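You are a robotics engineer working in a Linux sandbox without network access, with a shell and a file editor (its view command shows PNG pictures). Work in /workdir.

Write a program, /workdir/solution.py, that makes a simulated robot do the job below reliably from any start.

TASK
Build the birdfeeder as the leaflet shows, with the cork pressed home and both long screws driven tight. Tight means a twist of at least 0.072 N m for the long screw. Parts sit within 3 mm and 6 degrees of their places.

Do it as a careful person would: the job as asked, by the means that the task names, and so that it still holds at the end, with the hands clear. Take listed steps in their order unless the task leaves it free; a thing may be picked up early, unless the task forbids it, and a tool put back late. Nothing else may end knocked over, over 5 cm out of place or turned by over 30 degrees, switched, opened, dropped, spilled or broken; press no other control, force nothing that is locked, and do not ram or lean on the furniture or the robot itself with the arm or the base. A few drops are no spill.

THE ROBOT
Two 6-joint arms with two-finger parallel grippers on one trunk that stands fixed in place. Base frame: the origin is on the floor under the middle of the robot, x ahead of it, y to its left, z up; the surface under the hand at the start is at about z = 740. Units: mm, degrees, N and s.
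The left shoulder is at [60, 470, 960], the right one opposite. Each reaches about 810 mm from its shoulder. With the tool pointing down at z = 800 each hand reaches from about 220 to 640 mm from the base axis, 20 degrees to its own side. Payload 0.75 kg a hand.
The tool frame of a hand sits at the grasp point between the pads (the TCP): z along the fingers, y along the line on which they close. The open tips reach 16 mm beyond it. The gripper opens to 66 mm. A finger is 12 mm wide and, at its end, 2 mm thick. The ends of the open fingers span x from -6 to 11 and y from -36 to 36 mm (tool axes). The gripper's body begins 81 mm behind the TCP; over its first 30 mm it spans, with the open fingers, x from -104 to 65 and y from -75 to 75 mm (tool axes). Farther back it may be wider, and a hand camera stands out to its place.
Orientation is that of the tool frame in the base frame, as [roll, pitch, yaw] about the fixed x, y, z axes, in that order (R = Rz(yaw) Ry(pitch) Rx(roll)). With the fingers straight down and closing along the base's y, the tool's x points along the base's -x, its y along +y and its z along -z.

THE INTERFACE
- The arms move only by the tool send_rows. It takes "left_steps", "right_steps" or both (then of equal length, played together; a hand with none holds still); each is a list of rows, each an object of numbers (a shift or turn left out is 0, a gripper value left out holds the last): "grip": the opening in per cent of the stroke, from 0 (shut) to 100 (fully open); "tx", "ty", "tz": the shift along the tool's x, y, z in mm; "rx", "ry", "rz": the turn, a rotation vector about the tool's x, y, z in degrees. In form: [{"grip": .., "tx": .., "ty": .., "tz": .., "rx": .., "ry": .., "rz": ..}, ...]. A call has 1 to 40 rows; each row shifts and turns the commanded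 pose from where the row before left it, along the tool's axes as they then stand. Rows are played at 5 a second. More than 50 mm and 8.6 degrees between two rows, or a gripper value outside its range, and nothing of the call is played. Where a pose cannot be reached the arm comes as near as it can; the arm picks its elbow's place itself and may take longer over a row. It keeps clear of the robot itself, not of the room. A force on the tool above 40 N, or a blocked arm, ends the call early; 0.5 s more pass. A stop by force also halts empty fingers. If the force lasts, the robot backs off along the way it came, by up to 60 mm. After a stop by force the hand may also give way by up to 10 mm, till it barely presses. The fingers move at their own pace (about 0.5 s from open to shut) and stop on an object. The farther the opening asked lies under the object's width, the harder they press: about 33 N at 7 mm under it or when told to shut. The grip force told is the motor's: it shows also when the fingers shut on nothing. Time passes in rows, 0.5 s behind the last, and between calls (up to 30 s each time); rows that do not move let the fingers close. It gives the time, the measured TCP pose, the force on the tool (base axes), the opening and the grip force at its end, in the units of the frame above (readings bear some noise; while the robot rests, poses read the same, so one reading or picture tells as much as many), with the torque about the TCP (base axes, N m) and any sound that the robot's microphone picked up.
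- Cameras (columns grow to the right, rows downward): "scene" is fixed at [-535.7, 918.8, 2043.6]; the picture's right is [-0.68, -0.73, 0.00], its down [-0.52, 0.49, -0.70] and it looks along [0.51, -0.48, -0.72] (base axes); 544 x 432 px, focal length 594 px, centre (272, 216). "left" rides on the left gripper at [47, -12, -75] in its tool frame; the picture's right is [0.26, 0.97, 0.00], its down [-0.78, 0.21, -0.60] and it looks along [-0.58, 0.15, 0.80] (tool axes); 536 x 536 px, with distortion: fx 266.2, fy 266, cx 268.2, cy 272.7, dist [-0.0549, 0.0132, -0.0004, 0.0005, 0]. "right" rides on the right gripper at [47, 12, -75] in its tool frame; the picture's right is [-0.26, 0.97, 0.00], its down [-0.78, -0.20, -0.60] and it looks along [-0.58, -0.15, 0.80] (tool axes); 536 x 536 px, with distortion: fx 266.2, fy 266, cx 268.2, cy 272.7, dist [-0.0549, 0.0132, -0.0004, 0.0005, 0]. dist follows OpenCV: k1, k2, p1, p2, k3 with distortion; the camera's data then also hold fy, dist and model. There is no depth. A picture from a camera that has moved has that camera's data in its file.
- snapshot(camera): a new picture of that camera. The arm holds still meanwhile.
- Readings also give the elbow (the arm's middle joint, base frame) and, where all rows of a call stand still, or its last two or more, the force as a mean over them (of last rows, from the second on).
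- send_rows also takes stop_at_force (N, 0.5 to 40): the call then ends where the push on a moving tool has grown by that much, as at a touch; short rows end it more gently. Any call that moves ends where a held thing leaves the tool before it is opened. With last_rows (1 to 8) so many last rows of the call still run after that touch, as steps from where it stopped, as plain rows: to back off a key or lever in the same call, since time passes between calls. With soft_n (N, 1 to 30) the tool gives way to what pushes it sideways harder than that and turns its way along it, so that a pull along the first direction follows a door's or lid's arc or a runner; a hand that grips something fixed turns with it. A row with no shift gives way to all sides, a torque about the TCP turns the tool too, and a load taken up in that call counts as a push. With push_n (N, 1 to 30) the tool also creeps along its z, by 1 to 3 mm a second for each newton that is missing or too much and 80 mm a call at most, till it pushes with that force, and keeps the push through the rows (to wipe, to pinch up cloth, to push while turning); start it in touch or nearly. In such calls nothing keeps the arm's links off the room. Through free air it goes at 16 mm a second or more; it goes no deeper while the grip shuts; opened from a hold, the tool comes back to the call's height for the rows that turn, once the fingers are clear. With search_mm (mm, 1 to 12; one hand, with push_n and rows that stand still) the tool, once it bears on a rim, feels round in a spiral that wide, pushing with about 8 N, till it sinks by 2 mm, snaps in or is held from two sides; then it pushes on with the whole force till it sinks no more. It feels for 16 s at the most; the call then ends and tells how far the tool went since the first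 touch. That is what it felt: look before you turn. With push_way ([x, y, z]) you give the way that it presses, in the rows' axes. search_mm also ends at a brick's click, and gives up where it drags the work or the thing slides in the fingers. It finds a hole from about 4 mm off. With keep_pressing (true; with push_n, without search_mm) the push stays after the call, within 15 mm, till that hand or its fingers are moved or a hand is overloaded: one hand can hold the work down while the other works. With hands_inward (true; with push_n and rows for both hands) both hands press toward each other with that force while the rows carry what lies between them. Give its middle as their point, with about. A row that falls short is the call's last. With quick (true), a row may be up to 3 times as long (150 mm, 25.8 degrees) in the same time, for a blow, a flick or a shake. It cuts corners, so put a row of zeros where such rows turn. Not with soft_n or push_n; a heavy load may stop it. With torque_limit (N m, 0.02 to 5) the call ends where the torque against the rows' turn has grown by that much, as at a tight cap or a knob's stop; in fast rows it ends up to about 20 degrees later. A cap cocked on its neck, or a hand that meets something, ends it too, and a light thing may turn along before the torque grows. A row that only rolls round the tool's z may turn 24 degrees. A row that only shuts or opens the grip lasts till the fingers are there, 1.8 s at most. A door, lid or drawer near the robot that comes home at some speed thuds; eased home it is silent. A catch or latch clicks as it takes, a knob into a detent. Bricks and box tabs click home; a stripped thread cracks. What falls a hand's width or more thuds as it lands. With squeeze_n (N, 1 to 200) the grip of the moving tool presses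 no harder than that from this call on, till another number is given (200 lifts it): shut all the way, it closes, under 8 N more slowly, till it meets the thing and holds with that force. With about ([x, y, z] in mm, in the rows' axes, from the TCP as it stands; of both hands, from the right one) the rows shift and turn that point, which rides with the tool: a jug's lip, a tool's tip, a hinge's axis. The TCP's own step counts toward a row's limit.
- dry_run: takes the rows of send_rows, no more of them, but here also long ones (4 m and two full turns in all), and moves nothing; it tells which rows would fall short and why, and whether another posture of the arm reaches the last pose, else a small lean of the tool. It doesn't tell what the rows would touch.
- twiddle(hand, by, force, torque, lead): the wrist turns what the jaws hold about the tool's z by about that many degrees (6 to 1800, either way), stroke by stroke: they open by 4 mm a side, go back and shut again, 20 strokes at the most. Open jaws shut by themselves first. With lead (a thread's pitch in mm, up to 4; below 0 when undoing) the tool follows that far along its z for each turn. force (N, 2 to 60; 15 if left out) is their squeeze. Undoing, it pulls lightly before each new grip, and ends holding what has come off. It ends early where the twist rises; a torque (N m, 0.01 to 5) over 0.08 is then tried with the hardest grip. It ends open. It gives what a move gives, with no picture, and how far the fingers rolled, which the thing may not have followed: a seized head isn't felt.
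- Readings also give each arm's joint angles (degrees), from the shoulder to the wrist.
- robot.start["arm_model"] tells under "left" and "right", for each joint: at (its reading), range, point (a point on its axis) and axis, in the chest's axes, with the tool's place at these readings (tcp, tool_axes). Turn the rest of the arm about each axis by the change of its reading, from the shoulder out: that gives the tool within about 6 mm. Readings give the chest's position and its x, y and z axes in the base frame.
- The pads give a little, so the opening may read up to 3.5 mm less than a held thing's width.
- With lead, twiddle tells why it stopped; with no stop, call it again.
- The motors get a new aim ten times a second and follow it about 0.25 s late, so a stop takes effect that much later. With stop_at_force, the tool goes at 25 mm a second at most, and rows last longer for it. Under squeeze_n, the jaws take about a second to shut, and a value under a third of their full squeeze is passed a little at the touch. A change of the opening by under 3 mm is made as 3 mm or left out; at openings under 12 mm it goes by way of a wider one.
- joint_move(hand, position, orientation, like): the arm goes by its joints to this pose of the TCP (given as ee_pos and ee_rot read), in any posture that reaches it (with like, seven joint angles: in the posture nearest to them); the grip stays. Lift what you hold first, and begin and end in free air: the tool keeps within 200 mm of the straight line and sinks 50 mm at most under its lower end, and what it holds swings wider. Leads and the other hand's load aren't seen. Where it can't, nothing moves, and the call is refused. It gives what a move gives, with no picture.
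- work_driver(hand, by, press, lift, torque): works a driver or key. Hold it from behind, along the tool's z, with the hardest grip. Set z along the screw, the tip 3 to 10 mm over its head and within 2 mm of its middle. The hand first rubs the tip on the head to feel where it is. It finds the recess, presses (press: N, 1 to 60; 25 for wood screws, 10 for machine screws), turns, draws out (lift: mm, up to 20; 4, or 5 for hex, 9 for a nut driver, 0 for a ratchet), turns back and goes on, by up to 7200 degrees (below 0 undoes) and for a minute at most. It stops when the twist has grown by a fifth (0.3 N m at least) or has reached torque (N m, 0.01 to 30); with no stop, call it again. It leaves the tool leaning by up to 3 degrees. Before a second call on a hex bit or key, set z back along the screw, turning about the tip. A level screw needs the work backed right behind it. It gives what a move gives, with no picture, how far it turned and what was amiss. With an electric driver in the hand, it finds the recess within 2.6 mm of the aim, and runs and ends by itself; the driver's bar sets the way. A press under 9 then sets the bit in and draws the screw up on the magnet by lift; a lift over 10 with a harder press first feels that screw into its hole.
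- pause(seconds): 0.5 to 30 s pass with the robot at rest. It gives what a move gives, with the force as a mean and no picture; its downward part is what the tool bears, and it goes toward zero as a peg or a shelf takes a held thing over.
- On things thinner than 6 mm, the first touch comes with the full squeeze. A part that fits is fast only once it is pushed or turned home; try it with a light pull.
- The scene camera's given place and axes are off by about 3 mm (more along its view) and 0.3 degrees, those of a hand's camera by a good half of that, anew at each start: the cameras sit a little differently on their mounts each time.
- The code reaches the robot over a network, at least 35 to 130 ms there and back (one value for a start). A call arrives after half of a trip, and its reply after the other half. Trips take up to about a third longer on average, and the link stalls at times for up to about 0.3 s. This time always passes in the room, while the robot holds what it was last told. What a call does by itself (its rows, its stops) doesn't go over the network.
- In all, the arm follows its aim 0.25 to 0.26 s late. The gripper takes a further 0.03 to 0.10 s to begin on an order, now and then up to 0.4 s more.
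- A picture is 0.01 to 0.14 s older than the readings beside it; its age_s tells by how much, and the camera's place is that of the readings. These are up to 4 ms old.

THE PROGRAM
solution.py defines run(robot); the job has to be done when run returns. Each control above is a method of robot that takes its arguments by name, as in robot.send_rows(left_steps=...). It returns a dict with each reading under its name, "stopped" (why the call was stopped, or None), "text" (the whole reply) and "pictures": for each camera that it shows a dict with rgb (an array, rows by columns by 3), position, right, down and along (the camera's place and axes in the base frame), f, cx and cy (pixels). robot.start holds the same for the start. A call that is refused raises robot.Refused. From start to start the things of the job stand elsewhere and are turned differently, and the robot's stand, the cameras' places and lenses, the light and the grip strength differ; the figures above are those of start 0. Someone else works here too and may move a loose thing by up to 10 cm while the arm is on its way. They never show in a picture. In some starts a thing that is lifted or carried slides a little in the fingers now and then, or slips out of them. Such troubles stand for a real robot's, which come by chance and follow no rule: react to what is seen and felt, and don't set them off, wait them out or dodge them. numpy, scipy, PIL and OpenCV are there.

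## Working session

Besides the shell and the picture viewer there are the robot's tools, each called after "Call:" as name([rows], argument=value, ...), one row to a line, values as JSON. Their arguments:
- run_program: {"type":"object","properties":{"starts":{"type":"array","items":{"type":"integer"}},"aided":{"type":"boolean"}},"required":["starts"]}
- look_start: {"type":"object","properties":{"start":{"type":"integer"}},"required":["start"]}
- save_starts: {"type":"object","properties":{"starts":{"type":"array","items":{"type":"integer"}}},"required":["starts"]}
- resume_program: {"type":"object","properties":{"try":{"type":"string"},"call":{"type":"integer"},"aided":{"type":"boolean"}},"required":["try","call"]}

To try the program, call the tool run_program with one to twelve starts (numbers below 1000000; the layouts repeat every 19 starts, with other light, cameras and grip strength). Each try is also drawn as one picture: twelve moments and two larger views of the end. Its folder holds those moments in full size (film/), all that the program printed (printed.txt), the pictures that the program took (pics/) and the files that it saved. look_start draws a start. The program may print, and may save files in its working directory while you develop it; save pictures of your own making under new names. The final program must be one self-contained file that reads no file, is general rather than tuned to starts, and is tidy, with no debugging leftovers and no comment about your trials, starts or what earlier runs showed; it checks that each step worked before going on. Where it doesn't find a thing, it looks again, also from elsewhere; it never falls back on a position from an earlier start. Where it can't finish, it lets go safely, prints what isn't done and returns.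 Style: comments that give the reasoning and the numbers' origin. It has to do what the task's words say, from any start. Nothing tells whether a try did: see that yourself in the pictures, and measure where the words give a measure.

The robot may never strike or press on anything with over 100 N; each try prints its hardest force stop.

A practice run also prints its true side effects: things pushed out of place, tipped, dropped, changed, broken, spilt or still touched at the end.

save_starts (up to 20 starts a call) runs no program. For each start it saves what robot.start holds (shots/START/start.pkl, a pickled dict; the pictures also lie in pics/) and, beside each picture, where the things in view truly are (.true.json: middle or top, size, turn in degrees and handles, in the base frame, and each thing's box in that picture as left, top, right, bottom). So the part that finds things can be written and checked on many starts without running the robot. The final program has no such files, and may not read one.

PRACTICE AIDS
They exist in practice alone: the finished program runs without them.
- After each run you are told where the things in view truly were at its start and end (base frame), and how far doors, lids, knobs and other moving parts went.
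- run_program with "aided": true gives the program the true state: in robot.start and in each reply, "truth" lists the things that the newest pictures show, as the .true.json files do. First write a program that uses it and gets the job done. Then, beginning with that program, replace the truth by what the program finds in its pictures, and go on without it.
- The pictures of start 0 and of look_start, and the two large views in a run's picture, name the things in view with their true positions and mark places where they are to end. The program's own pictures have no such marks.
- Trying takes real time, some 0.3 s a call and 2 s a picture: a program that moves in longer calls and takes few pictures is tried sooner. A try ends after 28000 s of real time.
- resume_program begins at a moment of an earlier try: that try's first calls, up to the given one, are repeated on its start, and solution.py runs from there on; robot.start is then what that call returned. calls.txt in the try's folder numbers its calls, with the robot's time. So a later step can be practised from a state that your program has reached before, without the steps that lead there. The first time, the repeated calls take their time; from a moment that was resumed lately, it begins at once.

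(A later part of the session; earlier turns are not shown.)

```bash
cd /workdir && cat src/l_moves.py
```

```text
# ----------------------------------------------------------------------------
# Setting a held part in.
# ----------------------------------------------------------------------------
def offset(T, wanted):
    """How a pose lies against the wanted one: the shift in the room's axes, and the turn in degrees."""
    return T[:3, 3] - wanted[:3, 3], to_twist(T @ inv(wanted))[3:] / DEG


def misfit(shape, T, wanted):
    """The largest shift of the shape's lowest corners, along each of the wanted pose's axes."""
    foot = shape.corners[shape.corners[:, 2] < shape.corners[:, 2].min() + 7]
    return np.abs(apply(inv(wanted) @ T, foot) - foot).max(0)


class Approach:
    """A held thing over its seat, which is given in the pose that frame() tells; the supports are the
    things that this pose rests on. Where it can, the other hand comes to watch from the side."""

    def __init__(self, handling, hand, goal, frame, supports):
        self.handling, self.hand, self.thing, self.goal = handling, hand, hand.held, goal
        self.frame, self.supports = frame, supports
        bench, watcher = handling.bench, handling.bench.other(hand)
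        hovers = (self.tool(self.over(goal.entry + share * HOVER)) for share in (1, 0.8, 0.6))
        hover, lowest = next((T for T in hovers if hand.joints_for(T, 1.0) is not None), None), self.tool(self.over(goal.short))
        postures = [None if T is None else hand.joints_for(T, 1.0)
                    for T in (hover, lowest, hand.standoff(lowest, hand.grasp.depth + 45))]
        bench.make_way(hand, postures)
        bench.travel(hand, postures[0])
        T = self.over(goal.entry + 3)
        nearest = min(supports[1:] or supports, key=lambda support: np.linalg.norm((support.pose() - T)[:3, 3]))
        points = watch_points(bench, watcher, self.thing, T, nearest, [q for q in postures if q is not None])
        self.eyes = [hand, watcher] if bench.visit(watcher, [q for _, q in points[:8]]) else [hand]
        if self.thing.kind is SCREW:
            self.eyes.reverse()  # its own hand's camera looks along the way that it swings
        self.observe()

    def place(self, move=np.eye(4)):
        return self.frame() @ self.goal.seat @ move @ self.goal.likeness

    def over(self, height, aside=(0, 0)):
        return self.place(pose((*aside, height)))

    def tool(self, T):
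        return T @ inv(self.thing.T)

    def height(self):
        return (self.thing.pose() - self.place())[2, 3]

    def miss(self, aside=(0, 0)):
        """How far the thing's tip, or the worse of its screw holes, is off its line."""
        points = [(s * GABLE_X * (self.thing.kind in (ROOF, HANGER)), 0, 0) for s in SIGNS]
        return np.linalg.norm((apply(self.thing.pose(), points) - apply(self.over(0, aside), points))[:, :2], axis=1).max()

    def observe(self):
        if self.thing.kind is SCREW:
            # A newton on its tip turns it between the pads.
            self.thing.belief.loosen(self.thing.block, self.hand.play_of(spread((0.3, 0.1, 0.3), (0.7, 4, 0.7))))
        seen = self.handling.look(self.eyes, *self.supports, self.thing)
        note('  off', tw(inv(self.place()) @ self.thing.pose()), 'sd', sds(self.thing.belief.doubt(self.supports[0], self.thing)))  # DEV
        if not seen:
            raise Trouble(f'the {self.thing.kind.name} does not show in the hand')

    def go(self, height, aside=(0, 0), speed=SLOW, touch=True):
        self.hand.go(self.tool(self.over(height, aside)), speed, touch=touch)
        note('  go', height, tw(inv(self.over(height)) @ self.thing.pose()))  # DEV

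    def align(self, height, tolerance, aside=(0, 0)):
        """Up to three moves through free air, each of which also improves the hand's trim."""
        for _ in range(3):
            if abs(self.height() - height) < 2.5 and self.miss(aside) < tolerance:
                return
            self.go(height, aside, touch=False)

    def touched(self):
        """After a touch the base may have slid a little."""
        if self.supports[0].kind is BASE:
            self.thing.belief.loosen(self.supports[0].block, lying(BASE, 1.2, 0.6) * (1, 1, 0, 0, 0, 1))
        self.observe()

    def rise(self, height, speed=SLOW):
        """Straight up from where it is, so that nothing is dragged along."""
        if self.height() < height - 2:
            self.hand.retreat(shifted(self.hand.pose(), (height - self.height()) * EZ), speed)

    def lift_out(self):
        self.rise(self.goal.entry + 8, STEADY / 2)

    def splay(self):
        """The gables' outward lean in all, in degrees; a pane's end that has missed its groove makes 3.5 or more."""
        return -sum(to_twist(inv(t.seat) @ t.T)[4] for t in self.supports if t.kind is GABLE) / DEG

    def sits(self):
        """The cork stands proud till it is pressed, and a screw till it is driven. Heights of the wedge's and a
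        pane's corners show only to 2.5 mm, but out of its seat either would stand 5 mm high or more."""
        kind = self.thing.kind
        miss = misfit(kind.shape, self.thing.pose(), self.place())
        note('seated?', kind.name, miss, tw(inv(self.supports[0].pose() @ self.goal.seat @ self.goal.likeness) @ self.thing.pose()))  # DEV
        limits = {CORK: (3, 3, 11), SCREW: (3, 3, 18), WEDGE: (2.5, 2.5, 3.8), PANE: (2.5, 2.5, 4.5)}
        return (miss < limits.get(kind, 2.5)).all() and (kind is not PANE or self.splay() < 2.5)

    def stroke(self, sign):
        return [self.tool(self.place(move)) for move in stroke(self.thing.kind, sign)]

    def slide_in(self):
        """Either end may go first: the one that is easier on the arm, and the other after a failure."""
        hand, thing = self.hand, self.thing
        strains = {sign: max(strain(hand, T) for T in self.stroke(sign)) for sign in SIGNS}
        signs = sorted(SIGNS, key=strains.get)
        signs = [sign for sign in signs if strains[sign] < 10] or signs[:1]
        for attempt in range(4):
            sign = signs[attempt % len(signs)]
            hand.go(self.stroke(sign)[0], STEADY / 2)
            self.observe()
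            self.handling.settle(hand, lambda: self.stroke(sign)[0], 1.8, 2)
            hand.trace(self.stroke(sign)[1:])
            self.touched()
            note('  splay', self.splay())  # DEV
            # The fingers may stand on the base and keep the part from sinking, so each try forgives a little more.
            proud = misfit(thing.shape, thing.pose(), self.over(min(self.height(), 0)))[2]
            if proud < STROKES[thing.kind][1] + 0.7 * attempt and self.splay() < 2:
                return
            self.lift_out()
        raise Trouble(f'the {thing.kind.name} does not go in')

    def lay_on(self):
        """Nothing guides roof and hanger along the ridge, and sliding them would tilt the gables. They are
        set down and lifted again till their holes are within the screws' play, 1.5 mm, of their line."""
        self.go(5, touch=False)
        self.observe()
        for attempt in range(8):
            tolerance = 1.4 + 0.1 * attempt
            self.align(4, tolerance)
            self.go(-2)
            if self.miss() < tolerance:
                self.touched()
                if self.miss() < tolerance + 0.2 and self.height() < 2.5:
                    return
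        raise Trouble(f'the {self.thing.kind.name} does not lie true')

    def poise(self, rim, tolerance, aside):
        """Brings the tip over a rim, higher than the arm scatters, and measures it there. aside() is its line."""
        self.rise(rim + 4.5)
        self.align(rim + 4.5, 2.5 * tolerance, aside())
        self.observe()
        self.align(rim + 4.5, tolerance, aside())

    def dips(self, rim, aside):
        """Lowers the tip only 6 mm past the rim, since pressed on it the arm springs aside; tells whether it went in."""
        self.go(rim - 6, aside)
        return self.height() < rim - 3.6

    def peck(self, rim, tolerance=1.2):
        """Lowers a shaft into a hole. Where it stops, it is measured again, and later aimed a millimetre off, all round."""
        for attempt in range(9):
            aside = (attempt > 2) * np.array([math.cos(2.4 * attempt), math.sin(2.4 * attempt)])
            self.poise(rim, tolerance, lambda: aside)
            if self.dips(rim, aside):
                return
        raise Trouble(f'the {self.thing.kind.name} does not go in')

    def hole(self, kind):
        """How far the screw's hole in the roof or the hanger is off the seat."""
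        part, = (support for support in self.supports if support.kind is kind)
        holes = apply(inv(self.frame() @ self.goal.seat) @ part.pose(), [(s * GABLE_X, 0, 0) for s in SIGNS])
        return min(holes[:, :2], key=np.linalg.norm)

    def thread(self):
        """Hanger and roof lie loose, and their holes a little apart. The tip is aimed between the two, but within
        the hanger's. If it then stands on the roof, it draws the hanger along to the roof's hole."""
        def between():
            apart = self.hole(ROOF) - self.hole(HANGER)
            return self.hole(HANGER) + apart / max(2, np.linalg.norm(apart) / 0.6)

        rim = self.goal.entry
        for attempt in range(10):
            stray = 0.7 * (attempt > 3) * np.array([math.cos(2.4 * attempt), math.sin(2.4 * attempt)])
            self.poise(rim, 1.1, lambda: between() + stray)
            note('  holes', self.hole(HANGER), self.hole(ROOF))  # DEV
            if self.dips(rim, between() + stray):
                return
            # Vision tells the tip's height only to 2 mm, which is as much as the hanger's foot is thick.
            if self.height() < rim + 1:
                self.go(self.height() + 0.3, self.hole(ROOF) + 0.5 * unit(self.hole(ROOF) - self.hole(HANGER)))
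                if self.dips(rim, self.hole(ROOF)):
                    return
        raise Trouble('the screw does not go in')

    def jog(self):
        """A screw that stands beside its pilot hole only spins, and under the bit its tip cannot slide. So the bit
        nudges the head from the side, from all four corners. That levers the tip across till it drops in.
        Bit and head touch 7.5 mm apart; the head has 1.5 mm of play."""
        self.rise(5)
        for angle in (45, 225, 135, 315):
            side = (turn(EZ, angle) @ EX)[:2]
            self.go(5, 11 * side, touch=False)
            self.go(-5, 11 * side)
            self.go(-5, 3.5 * side, SLOW / 3)
            self.hand.trace([self.tool(self.over(height, 10 * side)) for height in (-5, 5)])

    def sink(self):
        """The rest of the way down a groove or hole, in steps that keep a jam's force under 25 N."""
        for height in np.linspace(self.height(), self.goal.short, 2 + int((self.height() - self.goal.short) / 25))[1:]:
            self.go(height, speed=STEADY / 2)
            if self.height() > height + 6:
                raise Trouble(f'the {self.thing.kind.name} sticks')

    def lower(self):
        """If it fails, the thing is drawn straight out again, so that no later move drags the work along."""
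        kind, entry = self.thing.kind, self.goal.entry
        try:
            if self.supports[0].kind is not BASE:
                self.peck(entry)
                self.goal.likeness = np.eye(4)
            elif kind in STROKES:
                self.slide_in()
            elif kind is CORK:
                self.peck(entry, 2.0)
            elif kind is SCREW:
                self.thread()
                # Under hanger and roof comes the gable's rim, which stands true on the base.
                self.frame = self.supports[0].pose
                self.peck(GABLE_HEIGHT)
            else:
                self.lay_on()
            if entry > 10:
                self.sink()
        except Trouble:
            self.lift_out()
            raise


# ----------------------------------------------------------------------------
# Handling: taking a thing, carrying it and letting go, each step checked by eye.
# ----------------------------------------------------------------------------
class Handling:
    def __init__(self, robot):
        self.bench = Bench(robot)
        self.survey = Survey(self.bench)
        self.belief, self.base = self.bench.belief, None

    def upset(self, thing):
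        """The covariance of what may have befallen a thing unnoticed: a slide in the fingers, a tilt in its
        seat, a nudge on the table."""
        if thing.parent in self.bench.hands:
            return thing.parent.play_of(spread((3, 0.3, 3), (1.5, 5, 1.5)))
        if thing.kind is SCREW and thing.parent is self.base:
            return np.diag(np.square(spread((0.3, 0.3, 6), (0.4, 0.4, 0.1))))
        if thing.kind is SCREW:
            return None  # the block is fixed and holds it straight
        if thing.seat is None:
            return np.diag(np.square(lying(thing.kind, 6, 4) if thing.parent is None else spread(2.5, 2)))
        if thing.kind in (GABLE, ROOF, HANGER):
            return np.diag(np.square(spread(0.3, (0.3, 3, 0.3)) if thing.kind is GABLE else lying(thing.kind, 3, 2)))
        return None

    def look(self, eyes, *things):
        """A picture from each of these hands. What a thing rests in is measured before it; tells whether the
        last thing was seen."""
        views = [self.bench.snap(hand) for hand in eyes]
        order = [carrier for thing in things for carrier in reversed(thing.carriers()) if isinstance(carrier, Thing)]
        thing = things[-1]
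        seen = {thing: self.bench.measure(views, thing, self.upset(thing)) for thing in dict.fromkeys(order)}[thing]
        if seen and (thing.parent is None or thing.kind is PERCH and thing.seat is None) and self.bench.slide(views, thing):
            return self.bench.measure(views, thing, self.upset(thing))
        return seen

    def review(self, thing, anchor, *others):
        """Looks at a thing from where an empty hand sees it best against the anchor; tells whether it shows."""
        hands = [hand for hand in self.bench.hands if hand.held is None]
        points = {hand: watch_points(self.bench, hand, thing, thing.pose(), anchor)[:8] for hand in hands}
        for hand in sorted(hands, key=lambda hand: points[hand][0][0] if points[hand] else math.inf):
            if self.bench.visit(hand, [q for _, q in points[hand]]) and self.look([hand], anchor, *others, thing):
                return True
        return False

    def settle(self, hand, target, tolerance, tries=3):
        """Small moves till the fingers' ends are within the tolerance of where target() has them.
        Tells how far off they were at the last check."""
        for _ in range(tries):
            error = apply(hand.pose(), TIP) - apply(target(), TIP)
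            note('  settle', error)  # DEV
            if np.linalg.norm(error / tolerance) < 1:
                break
            hand.go(target(), SLOW)
        return np.linalg.norm(error)

    def reach_for(self, hand, thing, grasp):
        """Brings the open fingers round the thing. False if it was not where the plan had it."""
        planned = thing.pose() @ grasp.T

        def target():
            return thing.pose() @ grasp.T

        def still_there():
            if not self.look([hand], thing):
                thing.lost = True
            shift, turned = offset(target(), planned)
            return not thing.lost and np.linalg.norm(shift) < 14 and np.linalg.norm(turned) < 9

        postures = [hand.joints_for(T) for T in (hand.standoff(planned, grasp.depth + LOOK), planned)]
        self.bench.make_way(hand, postures)
        self.bench.travel(hand, postures[0], OPENING)
        if not still_there():
            return False
        hand.go(hand.standoff(target(), grasp.depth), width=grasp.opening)
        if not still_there():
            return False
        self.settle(hand, lambda: hand.standoff(target(), grasp.depth), (3, 3, 5))
        hand.go(target(), STEADY / 2)
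        if self.settle(hand, target, (2.5, 2.5, 1.2 if thing.kind in (WEDGE, PERCH, CORK, HANGER) else 2.5)) > 4.5:
            # The fingers stand on something, or the robot holds them off its stand; either way it has cut the aim short.
            hand.aim, thing.lost = None, True
            hand.shyness += 0.8 * (planned[0, 3] < 215)
            raise Trouble(f'the fingers do not get to the {thing.kind.name}')
        return True

    def close_on(self, hand, thing, grasp):
        """The pads centre the thing and turn its faces to theirs."""
        if thing.kind is PERCH and grasp.contact[2] > TIP[2] - 2.5:
            # The lower finger is all but on the table. Nearly shut, it lets the hand come down past the perch's axis.
            hand.open_to(13.5)
            hand.go(thing.pose() @ grasp.T @ pose(3.5 * EZ), SLOW, touch=True)
        width = hand.open_to(0)
        note('grip', thing.kind.name, width, tw(inv(grasp.T) @ inv(thing.pose()) @ hand.pose()))  # DEV
        if not grasp.holds(width):
            hand.open_to(grasp.opening)
            thing.lost = True
            raise Trouble(f'the grasp missed the {thing.kind.name}')
        contact = grasp.T @ pose(grasp.contact)
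        if thing.parent and thing.parent.kind not in (BASE, ROOF):
            thing.home = thing.parent, thing.T
        thing.pass_to(hand, scatter_about(contact, spread((0.4, 3, 0.4), (3, 0.7, 4)) * (1 + 2 * grasp.rough)))
        squared, firm = adjoint(inv(contact)), spread((30, 0.2, 30), (2, 30, 0.4)) * (1 + 5 * grasp.rough)
        self.belief.learn(hand, thing, inv(grasp.T), squared.T @ np.diag(firm ** -2.0) @ squared)
        hand.held, hand.grasp, thing.seat = thing, grasp, None

    def take(self, hand, thing, grasp):
        if self.reach_for(hand, thing, grasp):
            lift = lift_of(thing)
            self.close_on(hand, thing, grasp)
            hand.retreat(shifted(hand.pose(), lift), STEADY / 2)
            if thing.kind is not SCREW:
                self.look([hand], thing)

    def let_go(self, hand, parent, deviations):
        """The aim is first taken back to where the hand is, or it would spring forward as it opens."""
        thing, grasp = hand.held, hand.grasp
        hand.play([hand.aim_for(hand.q)])
        thing.pass_to(parent, deviations)
        hand.held = None
        hand.open_to(min(grasp.opening, grasp.size + 10))
        hand.back_off(*(grasp.depth + more for more in (45, 25, 10)))
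        hand.open_to(OPENING)

    def set_down(self, hand, goal):
        """Puts the held thing on the table."""
        thing = hand.held
        postures = [hand.joints_for(shifted(goal.T, height * EZ) @ inv(thing.T)) for height in (HOVER, 0)]
        self.bench.make_way(hand, postures)
        self.bench.travel(hand, postures[0])
        self.look([hand], thing)
        hand.go(shifted(goal.T, -1.5 * EZ) @ inv(thing.T), STEADY / 2, touch=True)
        self.let_go(hand, None, spread(1, 1))
        T = thing.pose()
        thing.put(None, flat(*T[:2, 3], TABLE, yaw_of(T)) @ thing.kind.rests[0], lying(thing.kind, 3, 3))
        thing.lost = not self.look([hand], thing)

    def put_back(self, hand):
        """Stands the held thing in the rack or block that it came from. If it has turned between the pads, it may
        be out of reach upright; it then enters with some of that lean, which the hole takes out of it."""
        thing, (holder, T) = hand.held, hand.held.home
        entry, turned = 2 * holder.shape.half[2] - T[2, 3], to_twist(hand.grasp.T @ thing.T) * (0, 0, 0, 1, 1, 0)
        over = shifted(holder.pose() @ T, (entry + 0.6 * HOVER) * EZ)
        lean = next((from_twist(share * turned) for share in (0, 0.3, 0.6)
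                     if hand.joints_for(over @ from_twist(share * turned) @ inv(thing.T), 1.5) is not None), from_twist(turned))
        Approach(self, hand, Goal(holder.pose() @ T, entry, T, lean), holder.pose, [holder]).lower()
        self.let_go(hand, holder, spread(0.6, 0.5))

    def anchors(self, kind):
        """The seated parts that a part of that kind rests on or passes through."""
        kinds = {PANE: [GABLE], ROOF: [GABLE], CORK: [ROOF], HANGER: [ROOF], SCREW: [ROOF, HANGER]}.get(kind, [])
        return [thing for thing in self.bench.things if thing.kind in kinds and thing.seat is not None]

    def feeder(self, kind):
        """The base's pose as it counts for that kind. Roof and hanger lie loose and a little off: the cork
        goes with the roof, hanger and screws midway between all the holes that have to line up."""
        frames = [a.pose() @ inv(a.seat) for a in self.anchors(kind) if a.kind is not GABLE]
        frames += [self.base.pose()] * (kind is not CORK or not frames)
        ends = np.mean([apply(T, [(s * GABLE_X, 0, RIDGE) for s in SIGNS]) for T in frames], 0)
        return flat(*ends.mean(0)[:2], self.base.pose()[2, 3], heading(ends[1] - ends[0]))

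    def stand(self, screw, T, sunk):
        """A screw's holes leave it a millimetre of play at the head. It has sunk by up to twice `sunk` mm."""
        screw.put(self.base, shifted(T, -sunk * EZ), spread((0.3, 0.3, 1.2 * sunk), (0.4, 0.4, 0.1)))

    def seat(self, hand, goal):
        """Sets the held part in, lets go, and looks whether it sits."""
        thing, kind = hand.held, hand.held.kind
        approach = Approach(self, hand, goal, lambda: self.feeder(kind), [self.base] + self.anchors(kind))
        approach.lower()
        wanted = inv(self.base.pose()) @ approach.place()
        self.let_go(hand, approach.supports[-1] if kind is CORK else self.base, spread(0.6, 0.5))
        if kind is SCREW:
            self.stand(thing, wanted, 1.0)
        elif kind in STROKES:
            thing.put(self.base, wanted, spread((0.4, 0.4, 0.3), 0.3))
        seen = self.look(approach.eyes, *approach.supports, thing)
        if not (seen and approach.sits()):
            # One pair of pictures can mislead, and taking a part out again has its own risks.
            seen = self.review(thing, approach.supports[-1], *approach.supports) or seen
        # A screw has nowhere to go but down its holes. Its head alone may be too small to show; the driver will feel it.
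        thing.lost = not seen and kind is not SCREW
        if not thing.lost and approach.sits():
            thing.seat = goal.seat @ goal.likeness
```

```bash
cd /workdir && cat src/m_job.py
```

```text
# ----------------------------------------------------------------------------
# The job.
# ----------------------------------------------------------------------------
# The base is where neither arm reaches all of it, so it is drawn near, with its ridge across the
# robot's front: there the left arm reaches both gables' seats and the right arm the roof's.
SITE = np.array([338.0, 30.0])
TIGHT = 0.072            # N m, as the task asks
WRIST_FRICTION = 0.13    # N m; the most that the wrist's twist reads with nothing to resist it
FOOTPRINT = Shape([box(-110, 110, -107.3, 107.3, 0, 28, False)], step=8)


class Job(Handling):
    def __init__(self, robot):
        super().__init__(robot)
        self.fast = []        # the cork once it is home, and the screws once they are tight

    def loose(self):
        return [t for t in self.bench.things if t.parent is None and t.kind in SEATS]

    def seats(self, kind, feeder=None):
        feeder = self.feeder(kind) if feeder is None else feeder
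        taken = [t.seat for t in self.bench.of(kind) if t.seat is not None]
        free = [seat for seat in SEATS[kind] if all(np.linalg.norm((seat - other)[:3, 3]) > 10 for other in taken)]
        # A screw slides the last part of its way by itself: lower down, the fingers would meet the hanger.
        short = 58 if kind is SCREW else 0
        return [Goal(feeder @ seat @ likeness, kind.entry, seat, likeness, short) for seat in free for likeness in likenesses(kind)]

    def spots(self, thing, way=()):
        """Free places on the table, off the base's way, from which a hand can later take the thing to its seat."""
        kind, at = thing.kind, thing.pose()[:2, 3]
        if kind in (PANE, SCREW, DRIVER):
            return []  # they do not stand by themselves
        seats, onward = self.seats(kind, way[-1] if way else None), []
        for hand, grasp in itertools.product(self.bench.hands, grasps(kind)):
            cost = grasp.cost + min(strain(hand, shifted(seat.T @ grasp.T, (seat.entry + HOVER) * EZ)) for seat in seats)
            if cost < 8 and not grasp.rough:
                onward.append((cost, hand, grasp))
        onward = sorted(onward, key=lambda option: option[0])[:40]
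        solids = self.bench.solids([thing]) + [(FOOTPRINT, T) for T in way]
        grid = [np.array([x, y]) for x in range(265, 581, 35) for y in range(-440, 521, 40)]
        goals, holder = [], thing.parent if thing.parent in self.bench.hands else None
        for xy, yaw in itertools.product(grid, range(0, kind.symmetry, 45)):
            T = flat(*xy, TABLE, yaw) @ kind.rests[0]
            if holder and all(strain(holder, T @ likeness @ inv(thing.T)) > 25 for likeness in likenesses(kind)):
                continue
            if all(gap(thing.shape, T, *solid, 14) >= 14 for solid in solids):
                cramped = (25 - min(25, *(gap(thing.shape, T, *solid, 25) for solid in solids))) / 1.5
                later = min((cost + strain(hand, T @ grasp.T) for cost, hand, grasp in onward), default=0)
                goals.append(Goal(T, 0, cost=later + cramped + np.linalg.norm(xy - at) / 200 + (max(310 - xy[0], 0) / 40) ** 2))
        goals.sort(key=lambda goal: goal.cost)
        return [Goal(goal.T @ likeness, 0, cost=goal.cost) for goal in goals[:120] for likeness in likenesses(kind)]

    def recover(self):
        """After trouble: notes what has left the fingers, and draws the hands back from what they touch."""
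        for hand in self.bench.hands:
            thing = hand.held
            if thing and not hand.grasp.holds(hand.width):
                thing.pass_to(None, spread(10, 10))
                thing.lost, hand.held = True, None
            if self.bench.space(hand, postures=[]).room(hand.q, hand.width, hand.load()) < 10:
                with contextlib.suppress(Trouble):
                    hand.retreat(shifted(hand.pose(), 30 * EZ)) if hand.held else hand.back_off(40)

    def persist(self, what, done, step, tries=8):
        """Repeats a step, which goes on from however things then stand, till done() holds."""
        for _ in range(tries):
            if done():
                return
            checkpoint(self, what)  # DEV
            try:
                for thing in self.bench.things:
                    if thing.lost:
                        self.survey.find_again(thing)
                if not done():
                    step()
            except Trouble as trouble:
                print(f'{what}: {trouble}')
                note('TROUBLE', what, trouble)  # DEV
                self.recover()
        if not done():
            raise Trouble(f'gave up on {what}')

    def move(self, thing, goals, limit=60.0):
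        """Takes the thing, if it is not held yet, to one of the goals; False if no grasp serves for any."""
        chosen = plan(self.bench, thing, goals, limit) if goals else None
        if chosen:
            hand, grasp, goal = chosen
            if hand.held is None:
                self.take(hand, thing, grasp)
            if hand.held is thing:
                (self.set_down if goal.seat is None else self.seat)(hand, goal)
        return bool(chosen)

    def unseat(self, kind, limit):
        """The roof or the hanger counts as not fitted if it has slid off its seat by that much; tells whether it has."""
        part, = self.bench.of(kind)
        if part.seat is not None and misfit(part.shape, part.T, part.seat).max() > limit:
            part.seat = None
        return part.seat is None

    def fit(self, kind):
        """Seats one more part of the kind. One that only an awkward grasp takes there goes by way of the
        table, and so does one that fails again and again; but a pane goes no more easily into its rack."""
        waiting = [t for t in self.bench.of(kind) if t.seat is None]
        thing = min(waiting, key=lambda t: -t.pose()[0, 3])
        limits, failures = iter([15]), itertools.count(1)

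        def step():
            held = thing.parent in self.bench.hands
            if kind is SCREW and len(waiting) == 2 and self.unseat(HANGER, 4.0):
                self.clear_hands()
                self.fit_all(HANGER)
            elif held and kind is not PANE and next(failures) % (3 if kind is SCREW else 2) == 0:
                self.put_away(thing.parent)
            elif not (self.move(thing, self.seats(kind), next(limits, 60)) or self.move(thing, self.spots(thing))
                      or self.rake(thing) or self.move(thing, self.seats(kind))):
                thing.lost = thing.parent is None
                raise Trouble('it is out of reach')

        self.persist(f'the {kind.name}', lambda: thing.seat is not None, step, 10)

    def fit_all(self, kind):
        while any(thing.seat is None for thing in self.bench.of(kind)):
            self.fit(kind)

    def ways(self):
        """Ways for the base to a site, as (cost, poses, loose things in the way); the cheapest is returned."""
        start, loose = self.base.pose(), self.loose()
        fixed = self.bench.solids(loose + [self.base])
        margins = [min(6, gap(FOOTPRINT, start, *solid) - 1) for solid in fixed]
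        nearest = wrap(-90 - yaw_of(start), 180)
        options = []
        for dx, dy, turned, bend, (begin, end) in itertools.product(
                (-10, 0, 10, 25), range(-50, 31, 10), [nearest] + [nearest - math.copysign(180, nearest)] * (abs(nearest) > 50),
                ((0, 0), (0, -40), (0, 40), (-50, 0)), ((0, 1), (0, 0.5), (0.5, 1))[:3 if abs(nearest) > 15 else 1]):
            cost = (dx / 12) ** 2 + (dy / 20) ** 2 + abs(turned) / 60 + np.abs(bend).sum() / 80 + 0.3 * (end - begin < 1)
            options.append((cost, SITE + (dx, dy), turned, np.array(bend), begin, end))
        best = (math.inf, None, None)
        for cost, site, turned, bend, begin, end in sorted(options, key=lambda option: option[0]):
            if cost >= best[0]:
                break
            way = [flat(*start[:2, 3] + t * (site - start[:2, 3]) + 4 * t * (1 - t) * bend, TABLE,
                        yaw_of(start) + turned * np.clip((t - begin) / (end - begin), 0, 1)) for t in np.linspace(0, 1, 15)[1:]]
            onward = [shifted(way[-1], -by * EY) for by in (60, 120, 180)]
            if all(gap(FOOTPRINT, T, *solid, 6) >= margin for T in way[::-1] + onward for solid, margin in zip(fixed, margins)):
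                # What would be left between the base and the robot's stand is in the way, too.
                blocking = [t for t in loose if any(gap(FOOTPRINT, T, t.shape, t.pose(), 12) < 12
                                                    for T in way + [shifted(way[-1], -30 * EX)])]
                cost += sum(1 if t.kind is WEDGE else 4 for t in blocking)
                if cost < best[0]:
                    best = (cost, way, blocking)
        if best[1] is None:
            raise Trouble('there is no free way for the base')
        note('way', best[0], best[1][-1][:2, 3], [t.kind.name for t in best[2]])  # DEV
        return best[1:]

    def drag(self, way):
        """Takes the base by a wall and slides it as far along the way as one grasp allows."""
        options = []
        for hand in self.bench.hands:
            planner = Planner(self.bench, hand, self.base)
            for grasp in grasps(BASE):
                strains = [strain(hand, T @ grasp.T) for T in [self.base.pose()] + way]
                joints = [hand.joints_for(T @ grasp.T) for T in [self.base.pose()] + way]
                count = next((k for k, q in enumerate(joints) if q is None or k and np.abs(q - joints[k - 1]).max() > 40), len(joints)) - 1
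                if count > 0:
                    # Pulled off its line of travel, the base twists in the fingers.
                    lever = np.cross(unit(way[-1][:3, 3] - self.base.pose()[:3, 3]), self.base.pose()[:3, :3] @ grasp.T[:3, 3])[2]
                    cost = grasp.cost + max(strains[:count + 1]) + (lever / 50) ** 2 + (len(way) - count) + 8 * (count < len(way))
                    options.append((cost, planner, grasp, count))
        best, least = None, math.inf
        for cost, planner, grasp, count in sorted(options, key=lambda option: option[0]):
            if cost < least:
                last = way[count - 1] @ grasp.T
                cost += planner.taking(grasp) + planner.crowding(
                    planner.after, [(T @ grasp.T, grasp.opening, ()) for T in way[count - 1::-3]]
                    + [(planner.hand.standoff(last, grasp.depth + 10), grasp.opening, ())])
            if cost < least:
                best, least = (planner.hand, grasp, count), cost
        if best is None:
            raise Trouble('the base is out of reach')
        hand, grasp, count = best
        note('drag', hand.name, least, grasp.T[:3, 3], count)  # DEV
        self.bench.make_way(hand, [hand.joints_for(T @ grasp.T) for T in way[count - 1::-3]])
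        if self.reach_for(hand, self.base, grasp):
            self.close_on(hand, self.base, grasp)
            hand.held = None
            try:
                path = [hand.joints_for(T @ inv(self.base.T), 1.0) for T in way[:count]]
                hand.follow([q for q in path if q is not None], STEADY, touch=True)
            finally:
                hand.held = self.base
                self.let_go(hand, None, spread(1, 1))
                T = self.base.pose()
                self.base.put(None, flat(*T[:2, 3], TABLE, yaw_of(T)), lying(BASE, 4, 3))
            self.base.lost = not self.look([hand], self.base)
            note('dragged', self.base.T[:3, 3], yaw_of(self.base.T))  # DEV

    def base_near(self):
        T = self.base.pose()
        dx, dy = T[:2, 3] - SITE
        return not self.base.lost and -18 < dx < 32 and -58 < dy < 38 and abs(wrap(yaw_of(T) + 90, 180)) < 7

    def clear_away(self, thing, way):
        """Takes a thing off the base's way, by the easiest means first. The wedge comes first in the leaflet,
        so it may go straight to its seat."""
        seats = self.seats(WEDGE) if thing.kind is WEDGE else []
        if not self.move(thing, seats, 9):
            spots = self.spots(thing, way)
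            if not (self.move(thing, spots, 25) or self.rake(thing) or self.move(thing, spots + seats)
                    or thing.parent and self.move(thing, self.spots(thing))):
                raise Trouble(f'the {thing.kind.name} is in the way and out of reach')

    def bring_base(self):
        def step():
            way, blocking = self.ways()
            blocking = [hand.held for hand in self.bench.hands if hand.held] + sorted(blocking, key=lambda t: t.kind is not WEDGE)
            if blocking:
                self.clear_away(blocking[0], way)
            else:
                self.drag(way)

        self.persist('the base', self.base_near, step, 14)

    def touch(self, thing, touches, shove=np.zeros(3)):
        """Brings the fingers' ends to the best of some poses at the thing, from which they can also go on
        by the shove. Returns that hand and pose, or None if the thing was not where it was thought."""
        options = [(touch.cost + max(strain(hand, shifted(thing.pose() @ touch.T, by)) for by in (shove, 20 * EZ)), hand, touch)
                   for hand in self.bench.hands if hand.held is None for touch in touches]
        planners, best, least = {hand: Planner(self.bench, hand, thing) for hand in self.bench.hands}, None, 60.0
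        for cost, hand, touch in sorted(options, key=lambda option: option[0]):
            if cost < least:
                poses = [shifted(thing.pose() @ touch.T, share * shove) for share in (0.33, 0.67, 1)]
                cost += planners[hand].taking(touch) + planners[hand].crowding(planners[hand].after, [(T, touch.opening, ()) for T in poses])
            if cost < least:
                best, least = (hand, touch), cost
        if best is None:
            raise Trouble(f'the {thing.kind.name} is out of reach')
        note('touch', best[0].name, least, tw(inv(DOWN_T) @ best[1].T)[3:])  # DEV
        self.bench.make_way(best[0], [best[0].joints_for(shifted(thing.pose() @ best[1].T, shove))])
        return best if self.reach_for(best[0], thing, best[1]) else None

    def push(self, thing, touches, way, distance, slack):
        """Pushes a thing over the table by the distance; the fingers start `slack` mm short of it."""
        hand, touch = self.touch(thing, touches, (distance + slack) * way) or (None, None)
        if hand:
            start = thing.pose()
            try:
                hand.go(shifted(start @ touch.T, (distance + slack) * way), STEADY / 2, touch=True)
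            finally:
                gone = max((hand.pose() - start @ touch.T)[:3, 3] @ way - slack, 0)
                thing.put(None, shifted(start, gone * way), lying(thing.kind, 4, 3))
            hand.back_off(75, 40)
            thing.lost = not self.look([hand], thing)
            note('pushed', thing.T[:3, 3], yaw_of(thing.T))  # DEV

    def rake(self, thing):
        """Close to the stand no hand fits round the wedge. The shut fingers, leaning away from the stand by
        their own taper, reach its near slope and draw it out as far as there is room. False if that is no help."""
        if thing.kind is not WEDGE or thing.parent is not None or thing.pose()[0, 3] > 240:
            return False
        near, solids = -math.copysign(1, thing.pose()[0, 1]), self.bench.solids([thing])
        way = -near * thing.pose()[:3, 1]
        room = next((by for by in range(0, 55, 3) if any(gap(thing.shape, shifted(thing.pose(), by * way), *solid, 1) < 1
                                                         for solid in solids)), 55) - 4
        touches = [Grasp((0, near * (y + 5.5), 31.8 - 0.955 * y), 90 + 90 * s, pitch, -s * near * roll, 0, 0, 45,
                         cost=(12 - y) / 2, round_=True)
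                   for y in (5, 7, 9, 12) for s in SIGNS for pitch in range(-30, 31, 10) for roll in (16, 20, 24)]
        if room > 10:
            self.push(thing, touches, way, room, 4)
        return room > 10

    def press(self, hand, force):
        """Presses straight down; tells whether something snapped. The robot's own pressing ends at 30 N. For
        more, the hand is sent 60 mm down, which the force stop cuts short at some 50 N."""
        way = hand.firm_way()
        if force <= 30:
            reply = hand.send([{}] * 12, push_n=force, push_way=way.tolist())
        else:
            reply = hand.send(shifts([force / 8 * way] * 8))
        note('press', force, reply['stopped'], reply[hand.name + '_force'])  # DEV
        hand.withdraw(-35 * way)
        return 'snap' in (reply.get('heard') or '')

    def press_cork(self):
        """The cork snaps as it goes home, and the loose roof may slide under the push."""
        (cork,), (roof,) = self.bench.of(CORK), self.bench.of(ROOF)
        touches = [Grasp((0, 0, 26 + 5 * abs(math.sin(pitch * DEG))), yaw, pitch, 0, 14, 14, 12, cost=(pitch / 12) ** 2)
                   for yaw in range(0, 360, 30) for pitch in range(-30, 31, 10)]
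        forces = iter((30, 50, 60, 70, 70, 70))

        def step():
            self.fit_all(ROOF)
            hand, touch = self.touch(cork, touches) or (None, None)
            if hand:
                force = next(forces)
                snapped = self.press(hand, force)
                hand.back_off(30)
                hand.open_to(OPENING)
                self.belief.loosen(roof.block, lying(ROOF, 2, 1))
                self.belief.loosen(cork.block, spread((0.5, 0.5, 2), (2, 2, 0.1)))
                self.review(roof, self.base, cork)
                # Home, the cap's underside lies on the ridge; vision then has it within a millimetre.
                proud = (cork.T - inv(roof.seat) @ cork.seat)[2, 3]
                note('pressed', snapped, proud, tw(inv(roof.seat) @ roof.T))  # DEV
                if snapped or force > 50 and proud < 1:
                    self.fast.append(cork)
                self.unseat(ROOF, 1.8)

        self.persist('pressing the cork', lambda: cork in self.fast, step, 5)
        self.fit_all(ROOF)

    def heads(self, screw, shove=np.zeros(3)):
        """The driver's poses on the screw's head."""
        head = flat(*apply(screw.pose(), (0, 0, SCREW_LENGTH)) + shove)
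        return [Goal(head @ flat(0, 0, 0, yaw), 0, np.eye(4), flat(0, 0, 0, yaw), kept=True) for yaw in range(0, 360, 30)]

    def short_of_reach(self, limit):
        """How far the feeder has to go to the right for the right arm to stand the driver on both screws
        within that limit of strain."""
        hand, grasp = self.bench.right, grasps(DRIVER)[0]
        for by in range(0, 300, 5):
            hovers = [[shifted(goal.T @ grasp.T, HOVER * EZ) for goal in self.heads(screw, -by * EY)] for screw in self.bench.of(SCREW)]
            if all(min(strain(hand, T) for T in poses) < limit for poses in hovers):
                return by
        raise Trouble('the driver cannot reach the screws')

    def push_feeder(self):
        """Both open fingers push low on the end wall, which keeps the feeder straight. Beside a rack they
        have to be closer together, or higher up."""
        def step():
            end = math.copysign(1, self.base.pose()[1, 0])
            touches = [Grasp((end * 119, 0, z), 90 + 90 * end * s, s * pitch, 0, width, width, 20, cost=z / 3 - width / 10)
                       for s in SIGNS for pitch in (25, 35, 45, 55) for width in (OPENING, 45, 25) for z in (14, 21)]
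            self.push(self.base, touches, -end * self.base.pose()[:3, 0], self.short_of_reach(0.2), 7)

        self.persist('pushing the feeder', lambda: not self.base.lost and self.short_of_reach(0.9) == 0, step, 4)

    def run_driver(self, approach):
        """The driver runs while its bit is pressed on, and sinks by 1.8 mm a call, till its clutch slips with
        a click. The wrist then bears the screw's twist. Tells whether that is enough with the screw down, and
        how deep the bit went. Where it stops sinking it is led round once, in case it has missed the recess."""
        hand, depth, stalls, twisted = approach.hand, -math.inf, 0, False
        way = hand.firm_way(hand.held.T[:3, 3])
        circle = np.diff([np.zeros(3)] + [turn(EZ, 25 * k) @ EX * 3.2 for k in range(15)] + [np.zeros(3)] * 2, axis=0)
        try:
            for _ in range(14):
                reply = hand.send(shifts(circle) if stalls else [{}] * 10, push_n=8, push_way=way.tolist())
                before, depth = depth, FLOOR + SCREW_LENGTH - (hand.held.pose() - self.base.pose())[2, 3]
                note('drive', stalls, reply['stopped'], reply[hand.name + '_wrist_torque'], reply[hand.name + '_force'], depth, tw(inv(approach.place()) @ hand.held.pose()))  # DEV
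                confirmed = twisted or 'click' in (reply.get('heard') or '')
                twisted = reply[hand.name + '_wrist_torque'][2] > TIGHT + WRIST_FRICTION and depth > THREAD / 2
                stalls = stalls + 1 if depth < before + 0.7 and not twisted else 0
                if reply['stopped'] or approach.miss() > 8 or stalls > 1:
                    break
                if twisted and confirmed:
                    return True, depth
            return False, depth
        finally:
            hand.withdraw(-35 * way)

    def drive(self, screw):
        (driver,), (roof,), (hanger,) = (self.bench.of(kind) for kind in (DRIVER, ROOF, HANGER))

        def head():
            return flat(*apply(screw.pose(), (0, 0, SCREW_LENGTH)))

        def step():
            chosen = plan(self.bench, driver, self.heads(screw), 60)
            if chosen is None:
                raise Trouble('the driver cannot reach')
            hand, grasp, goal = chosen
            if hand.held is None:
                self.take(hand, driver, grasp)
            if hand.held is driver:
                approach = Approach(self, hand, goal, head, [self.base, roof, hanger, screw])
                approach.align(5, 1.2)
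                approach.observe()
                approach.align(4, 1.0)
                approach.go(-3)
                tight, depth = self.run_driver(approach)
                if tight:
                    self.fast.append(screw)
                    return
                self.stand(screw, screw.seat, 2.5 if depth > THREAD / 2 else 1.0)
                if depth < THREAD / 2:
                    approach.jog()
                self.review(screw, hanger, roof)

        self.persist('driving a screw', lambda: screw in self.fast, step, 10)

    def put_away(self, hand):
        """What the hand holds goes back where it came from, or onto a free place of the table."""
        thing = hand.held
        if thing:
            step = functools.partial(self.put_back, hand) if thing.home else lambda: self.move(thing, self.spots(thing))
            self.persist(f'putting the {thing.kind.name} away', lambda: hand.held is None, step, 4)

    def drive_screws(self):
        self.push_feeder()
        for screw in self.bench.of(SCREW):
            self.belief.loosen(screw.block, spread((0.1, 0.1, 0.5), (0.3, 0.3, 0.1)))
            self.review(screw, *self.bench.of(HANGER), *self.bench.of(ROOF))
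            note('head', tw(inv(screw.seat) @ screw.T), sds(self.belief.doubt(self.base, screw)))  # DEV
        for screw in sorted(self.bench.of(SCREW), key=lambda screw: screw.pose()[1, 3]):
            self.drive(screw)
        self.put_away(self.bench.right)

    def take_stock(self):
        self.survey.take_stock()
        self.base = self.survey.base

    def clear_hands(self):
        for hand in self.bench.hands:
            try:
                self.put_away(hand)
                self.bench.park(hand)
            except Trouble as trouble:
                print(f'Not clear: {trouble}')

    def run(self):
        steps = [('finding the kit', self.take_stock), ('placing the base', self.bring_base)]
        for kind in SEATS:
            steps.append((f'fitting the {kind.name}', functools.partial(self.fit_all, kind)))
            if kind is CORK:
                steps.append(('pressing the cork', self.press_cork))
        steps.append(('driving the screws', self.drive_screws))
        steps = steps[getattr(self, 'stage', 0):]  # DEV
        try:
            while steps:
                steps[0][1]()
                steps.pop(0)
                self.stage = getattr(self, 'stage', 0) + 1  # DEV
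        except Trouble as trouble:
            print(f'Stopped: {trouble}. Not done: ' + ', '.join(name for name, _ in steps) + '.')
        self.clear_hands()
        if not steps:
            print('The birdfeeder is built.')


def run(robot):
    Job(robot).run()
```

```bash
cd /workdir && python dev/ov.py 054_start148 483,484,486,487 370 both; awk '/^ *4(7[5-9]|8[0-9]|9[0-9]) /||/^ *50[0-9] /' runs/054_start148/notes.txt | cut -c1-200 | head -70
```

```text
476 1114   see r screw block MOVED 242 > 306 [ 0.23 -0.03 0.47 0.07 -0.02 0.07]
476 1114   see r screw  137 [-0.09 0.05 0.12 -0.04 -0.04 0.02]
476 1114   settle [-1.58 -1.  -1.25]
477 1118   settle [ 0.01 2.09 -0.74]
478 1118 grip screw 2.90 [ 0.35 0.14 0.96 0.25 0.14 -0.11]
482 1134 watch left 15 [0.85 0.88 0.9 ]
484 1134   see lr base  703 [ 0.01 0.03 0.05 -0.  0.  -0. ]
484 1134   see lr roof  1059 [-0.08 -0.  -0.03 -0.01 0.  -0. ]
484 1134   see lr hanger  665 [ 0.02 -0.08 0.04 -0.06 -0.05 -0.04]
484 1134   see lr screw  238 [-0.27 6.76 -0.18 3.65 0.17 -0.08]
484 1134   off [ 0.7  6.9 142.2  3.6 -0.1 -0. ] sd [0.29 0.39 0.4 0.36 0.21 1.01]
485 1141   go 124.90 [ 1.08 0.36 0.14 0.08 -0.19 0.3 ]
487 1141   see lr base  695 [ 0.02 -0.  0.03 -0.  0.  -0. ]
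487 1141   see lr roof  1065 [-0.05 -0.02 -0.03 -0.01 0.  -0. ]
487 1141   see lr hanger  691 [ 0.  -0.02 0.01 -0.02 0.  -0. ]
487 1141   see lr screw  212 [ 0.2 -0.63 -0.09 -0.37 -0.11 0. ]
487 1141   off [ 1.9  0. 125.4 -0.4 -0.4  0.3] sd [0.23 0.45 0.36 0.37 0.16 1.23]
488 1144   go 124.90 [-0.17 0.32 -1.03 0.1 -0.25 -0.07]
488 1144   holes [-0.76 0.77] [ 0.31 -0.2 ]
489 1147   go 114.40 [-1.15 -2.95 5.81 -0.6 -0.03 -0.2 ]
490 1149   go 120.51 [-1.12 -1.97 1.85 -0.34 0.14 0.24]
491 1152   go 114.40 [-1.94 -3.97 5.64 -0.78 0.2 -0.19]
493 1156   go 124.90 [ 0.64 1.36 -1.3  0.32 -0.06 0.01]
495 1156   see lr base  658 [ 0.07 0.02 0.02 -0.  -0.  0. ]
495 1156   see lr roof  1023 [-0.11 -0.02 -0.03 -0.  0.  -0. ]
495 1156   see lr hanger  662 [-0.03 0.04 -0.  0.  -0.02 -0. ]
495 1156   see lr screw  199 [-0.08 2.87 -0.2  1.61 0.04 0. ]
495 1156   off [ 1.5  4.3 123.8  1.8 -0.1  0. ] sd [0.26 0.34 0.34 0.32 0.17 1.41]
496 1160   go 124.90 [ 0.43 -1.2  0.96 -0.08 0.06 0.02]
497 1162   go 124.90 [ 0.7 -0.79 0.74 -0.08 -0.01 0.09]
498 1164   go 124.90 [ 0.1  0.19 -0.93 0.02 0.04 -0.07]
498 1164   holes [-0.75 0.75] [ 0.29 -0.21]
499 1167   go 114.40 [ 0.15 -1.78 5.29 -0.6  0.1 -0.16]
500 1169   go 119.99 [-0.54 -0.66 -0.36 0.11 -0.05 0.03]
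501 1171   go 114.40 [-0.91 -3.29 5.49 -0.63 -0.01 -0.43]
504 1176   go 124.90 [ 1.09 0.87 0.01 0.1 -0.11 -0.05]
506 1176   see lr base  660 [ 0.05 -0.  0.02 -0.  -0.  -0. ]
506 1176   see lr roof  1048 [ 0.08 -0.07 -0.07 -0.01 0.  -0. ]
506 1176   see lr hanger  605 [-0.06 0.04 -0.03 0.02 -0.01 0. ]
506 1176   see lr screw  203 [-0.09 -3.35 -0.03 -1.75 0.04 0. ]
506 1176   off [ 1.9 -1.8 124.8 -1.7 -0.2 -0. ] sd [0.24 0.41 0.37 0.33 0.16 1.58]
507 1181   go 124.90 [ 1.36 1.54 -1.35 0.13 -0.27 -0.01]
508 1183   go 124.90 [-0.79 -0.08 1.56 -0.14 -0.01 -0.13]
509 1185   go 124.90 [ 0.39 0.59 0.33 -0.03 -0.04 0.18]
509 1185   holes [-0.74 0.73] [ 0.29 -0.22]
```

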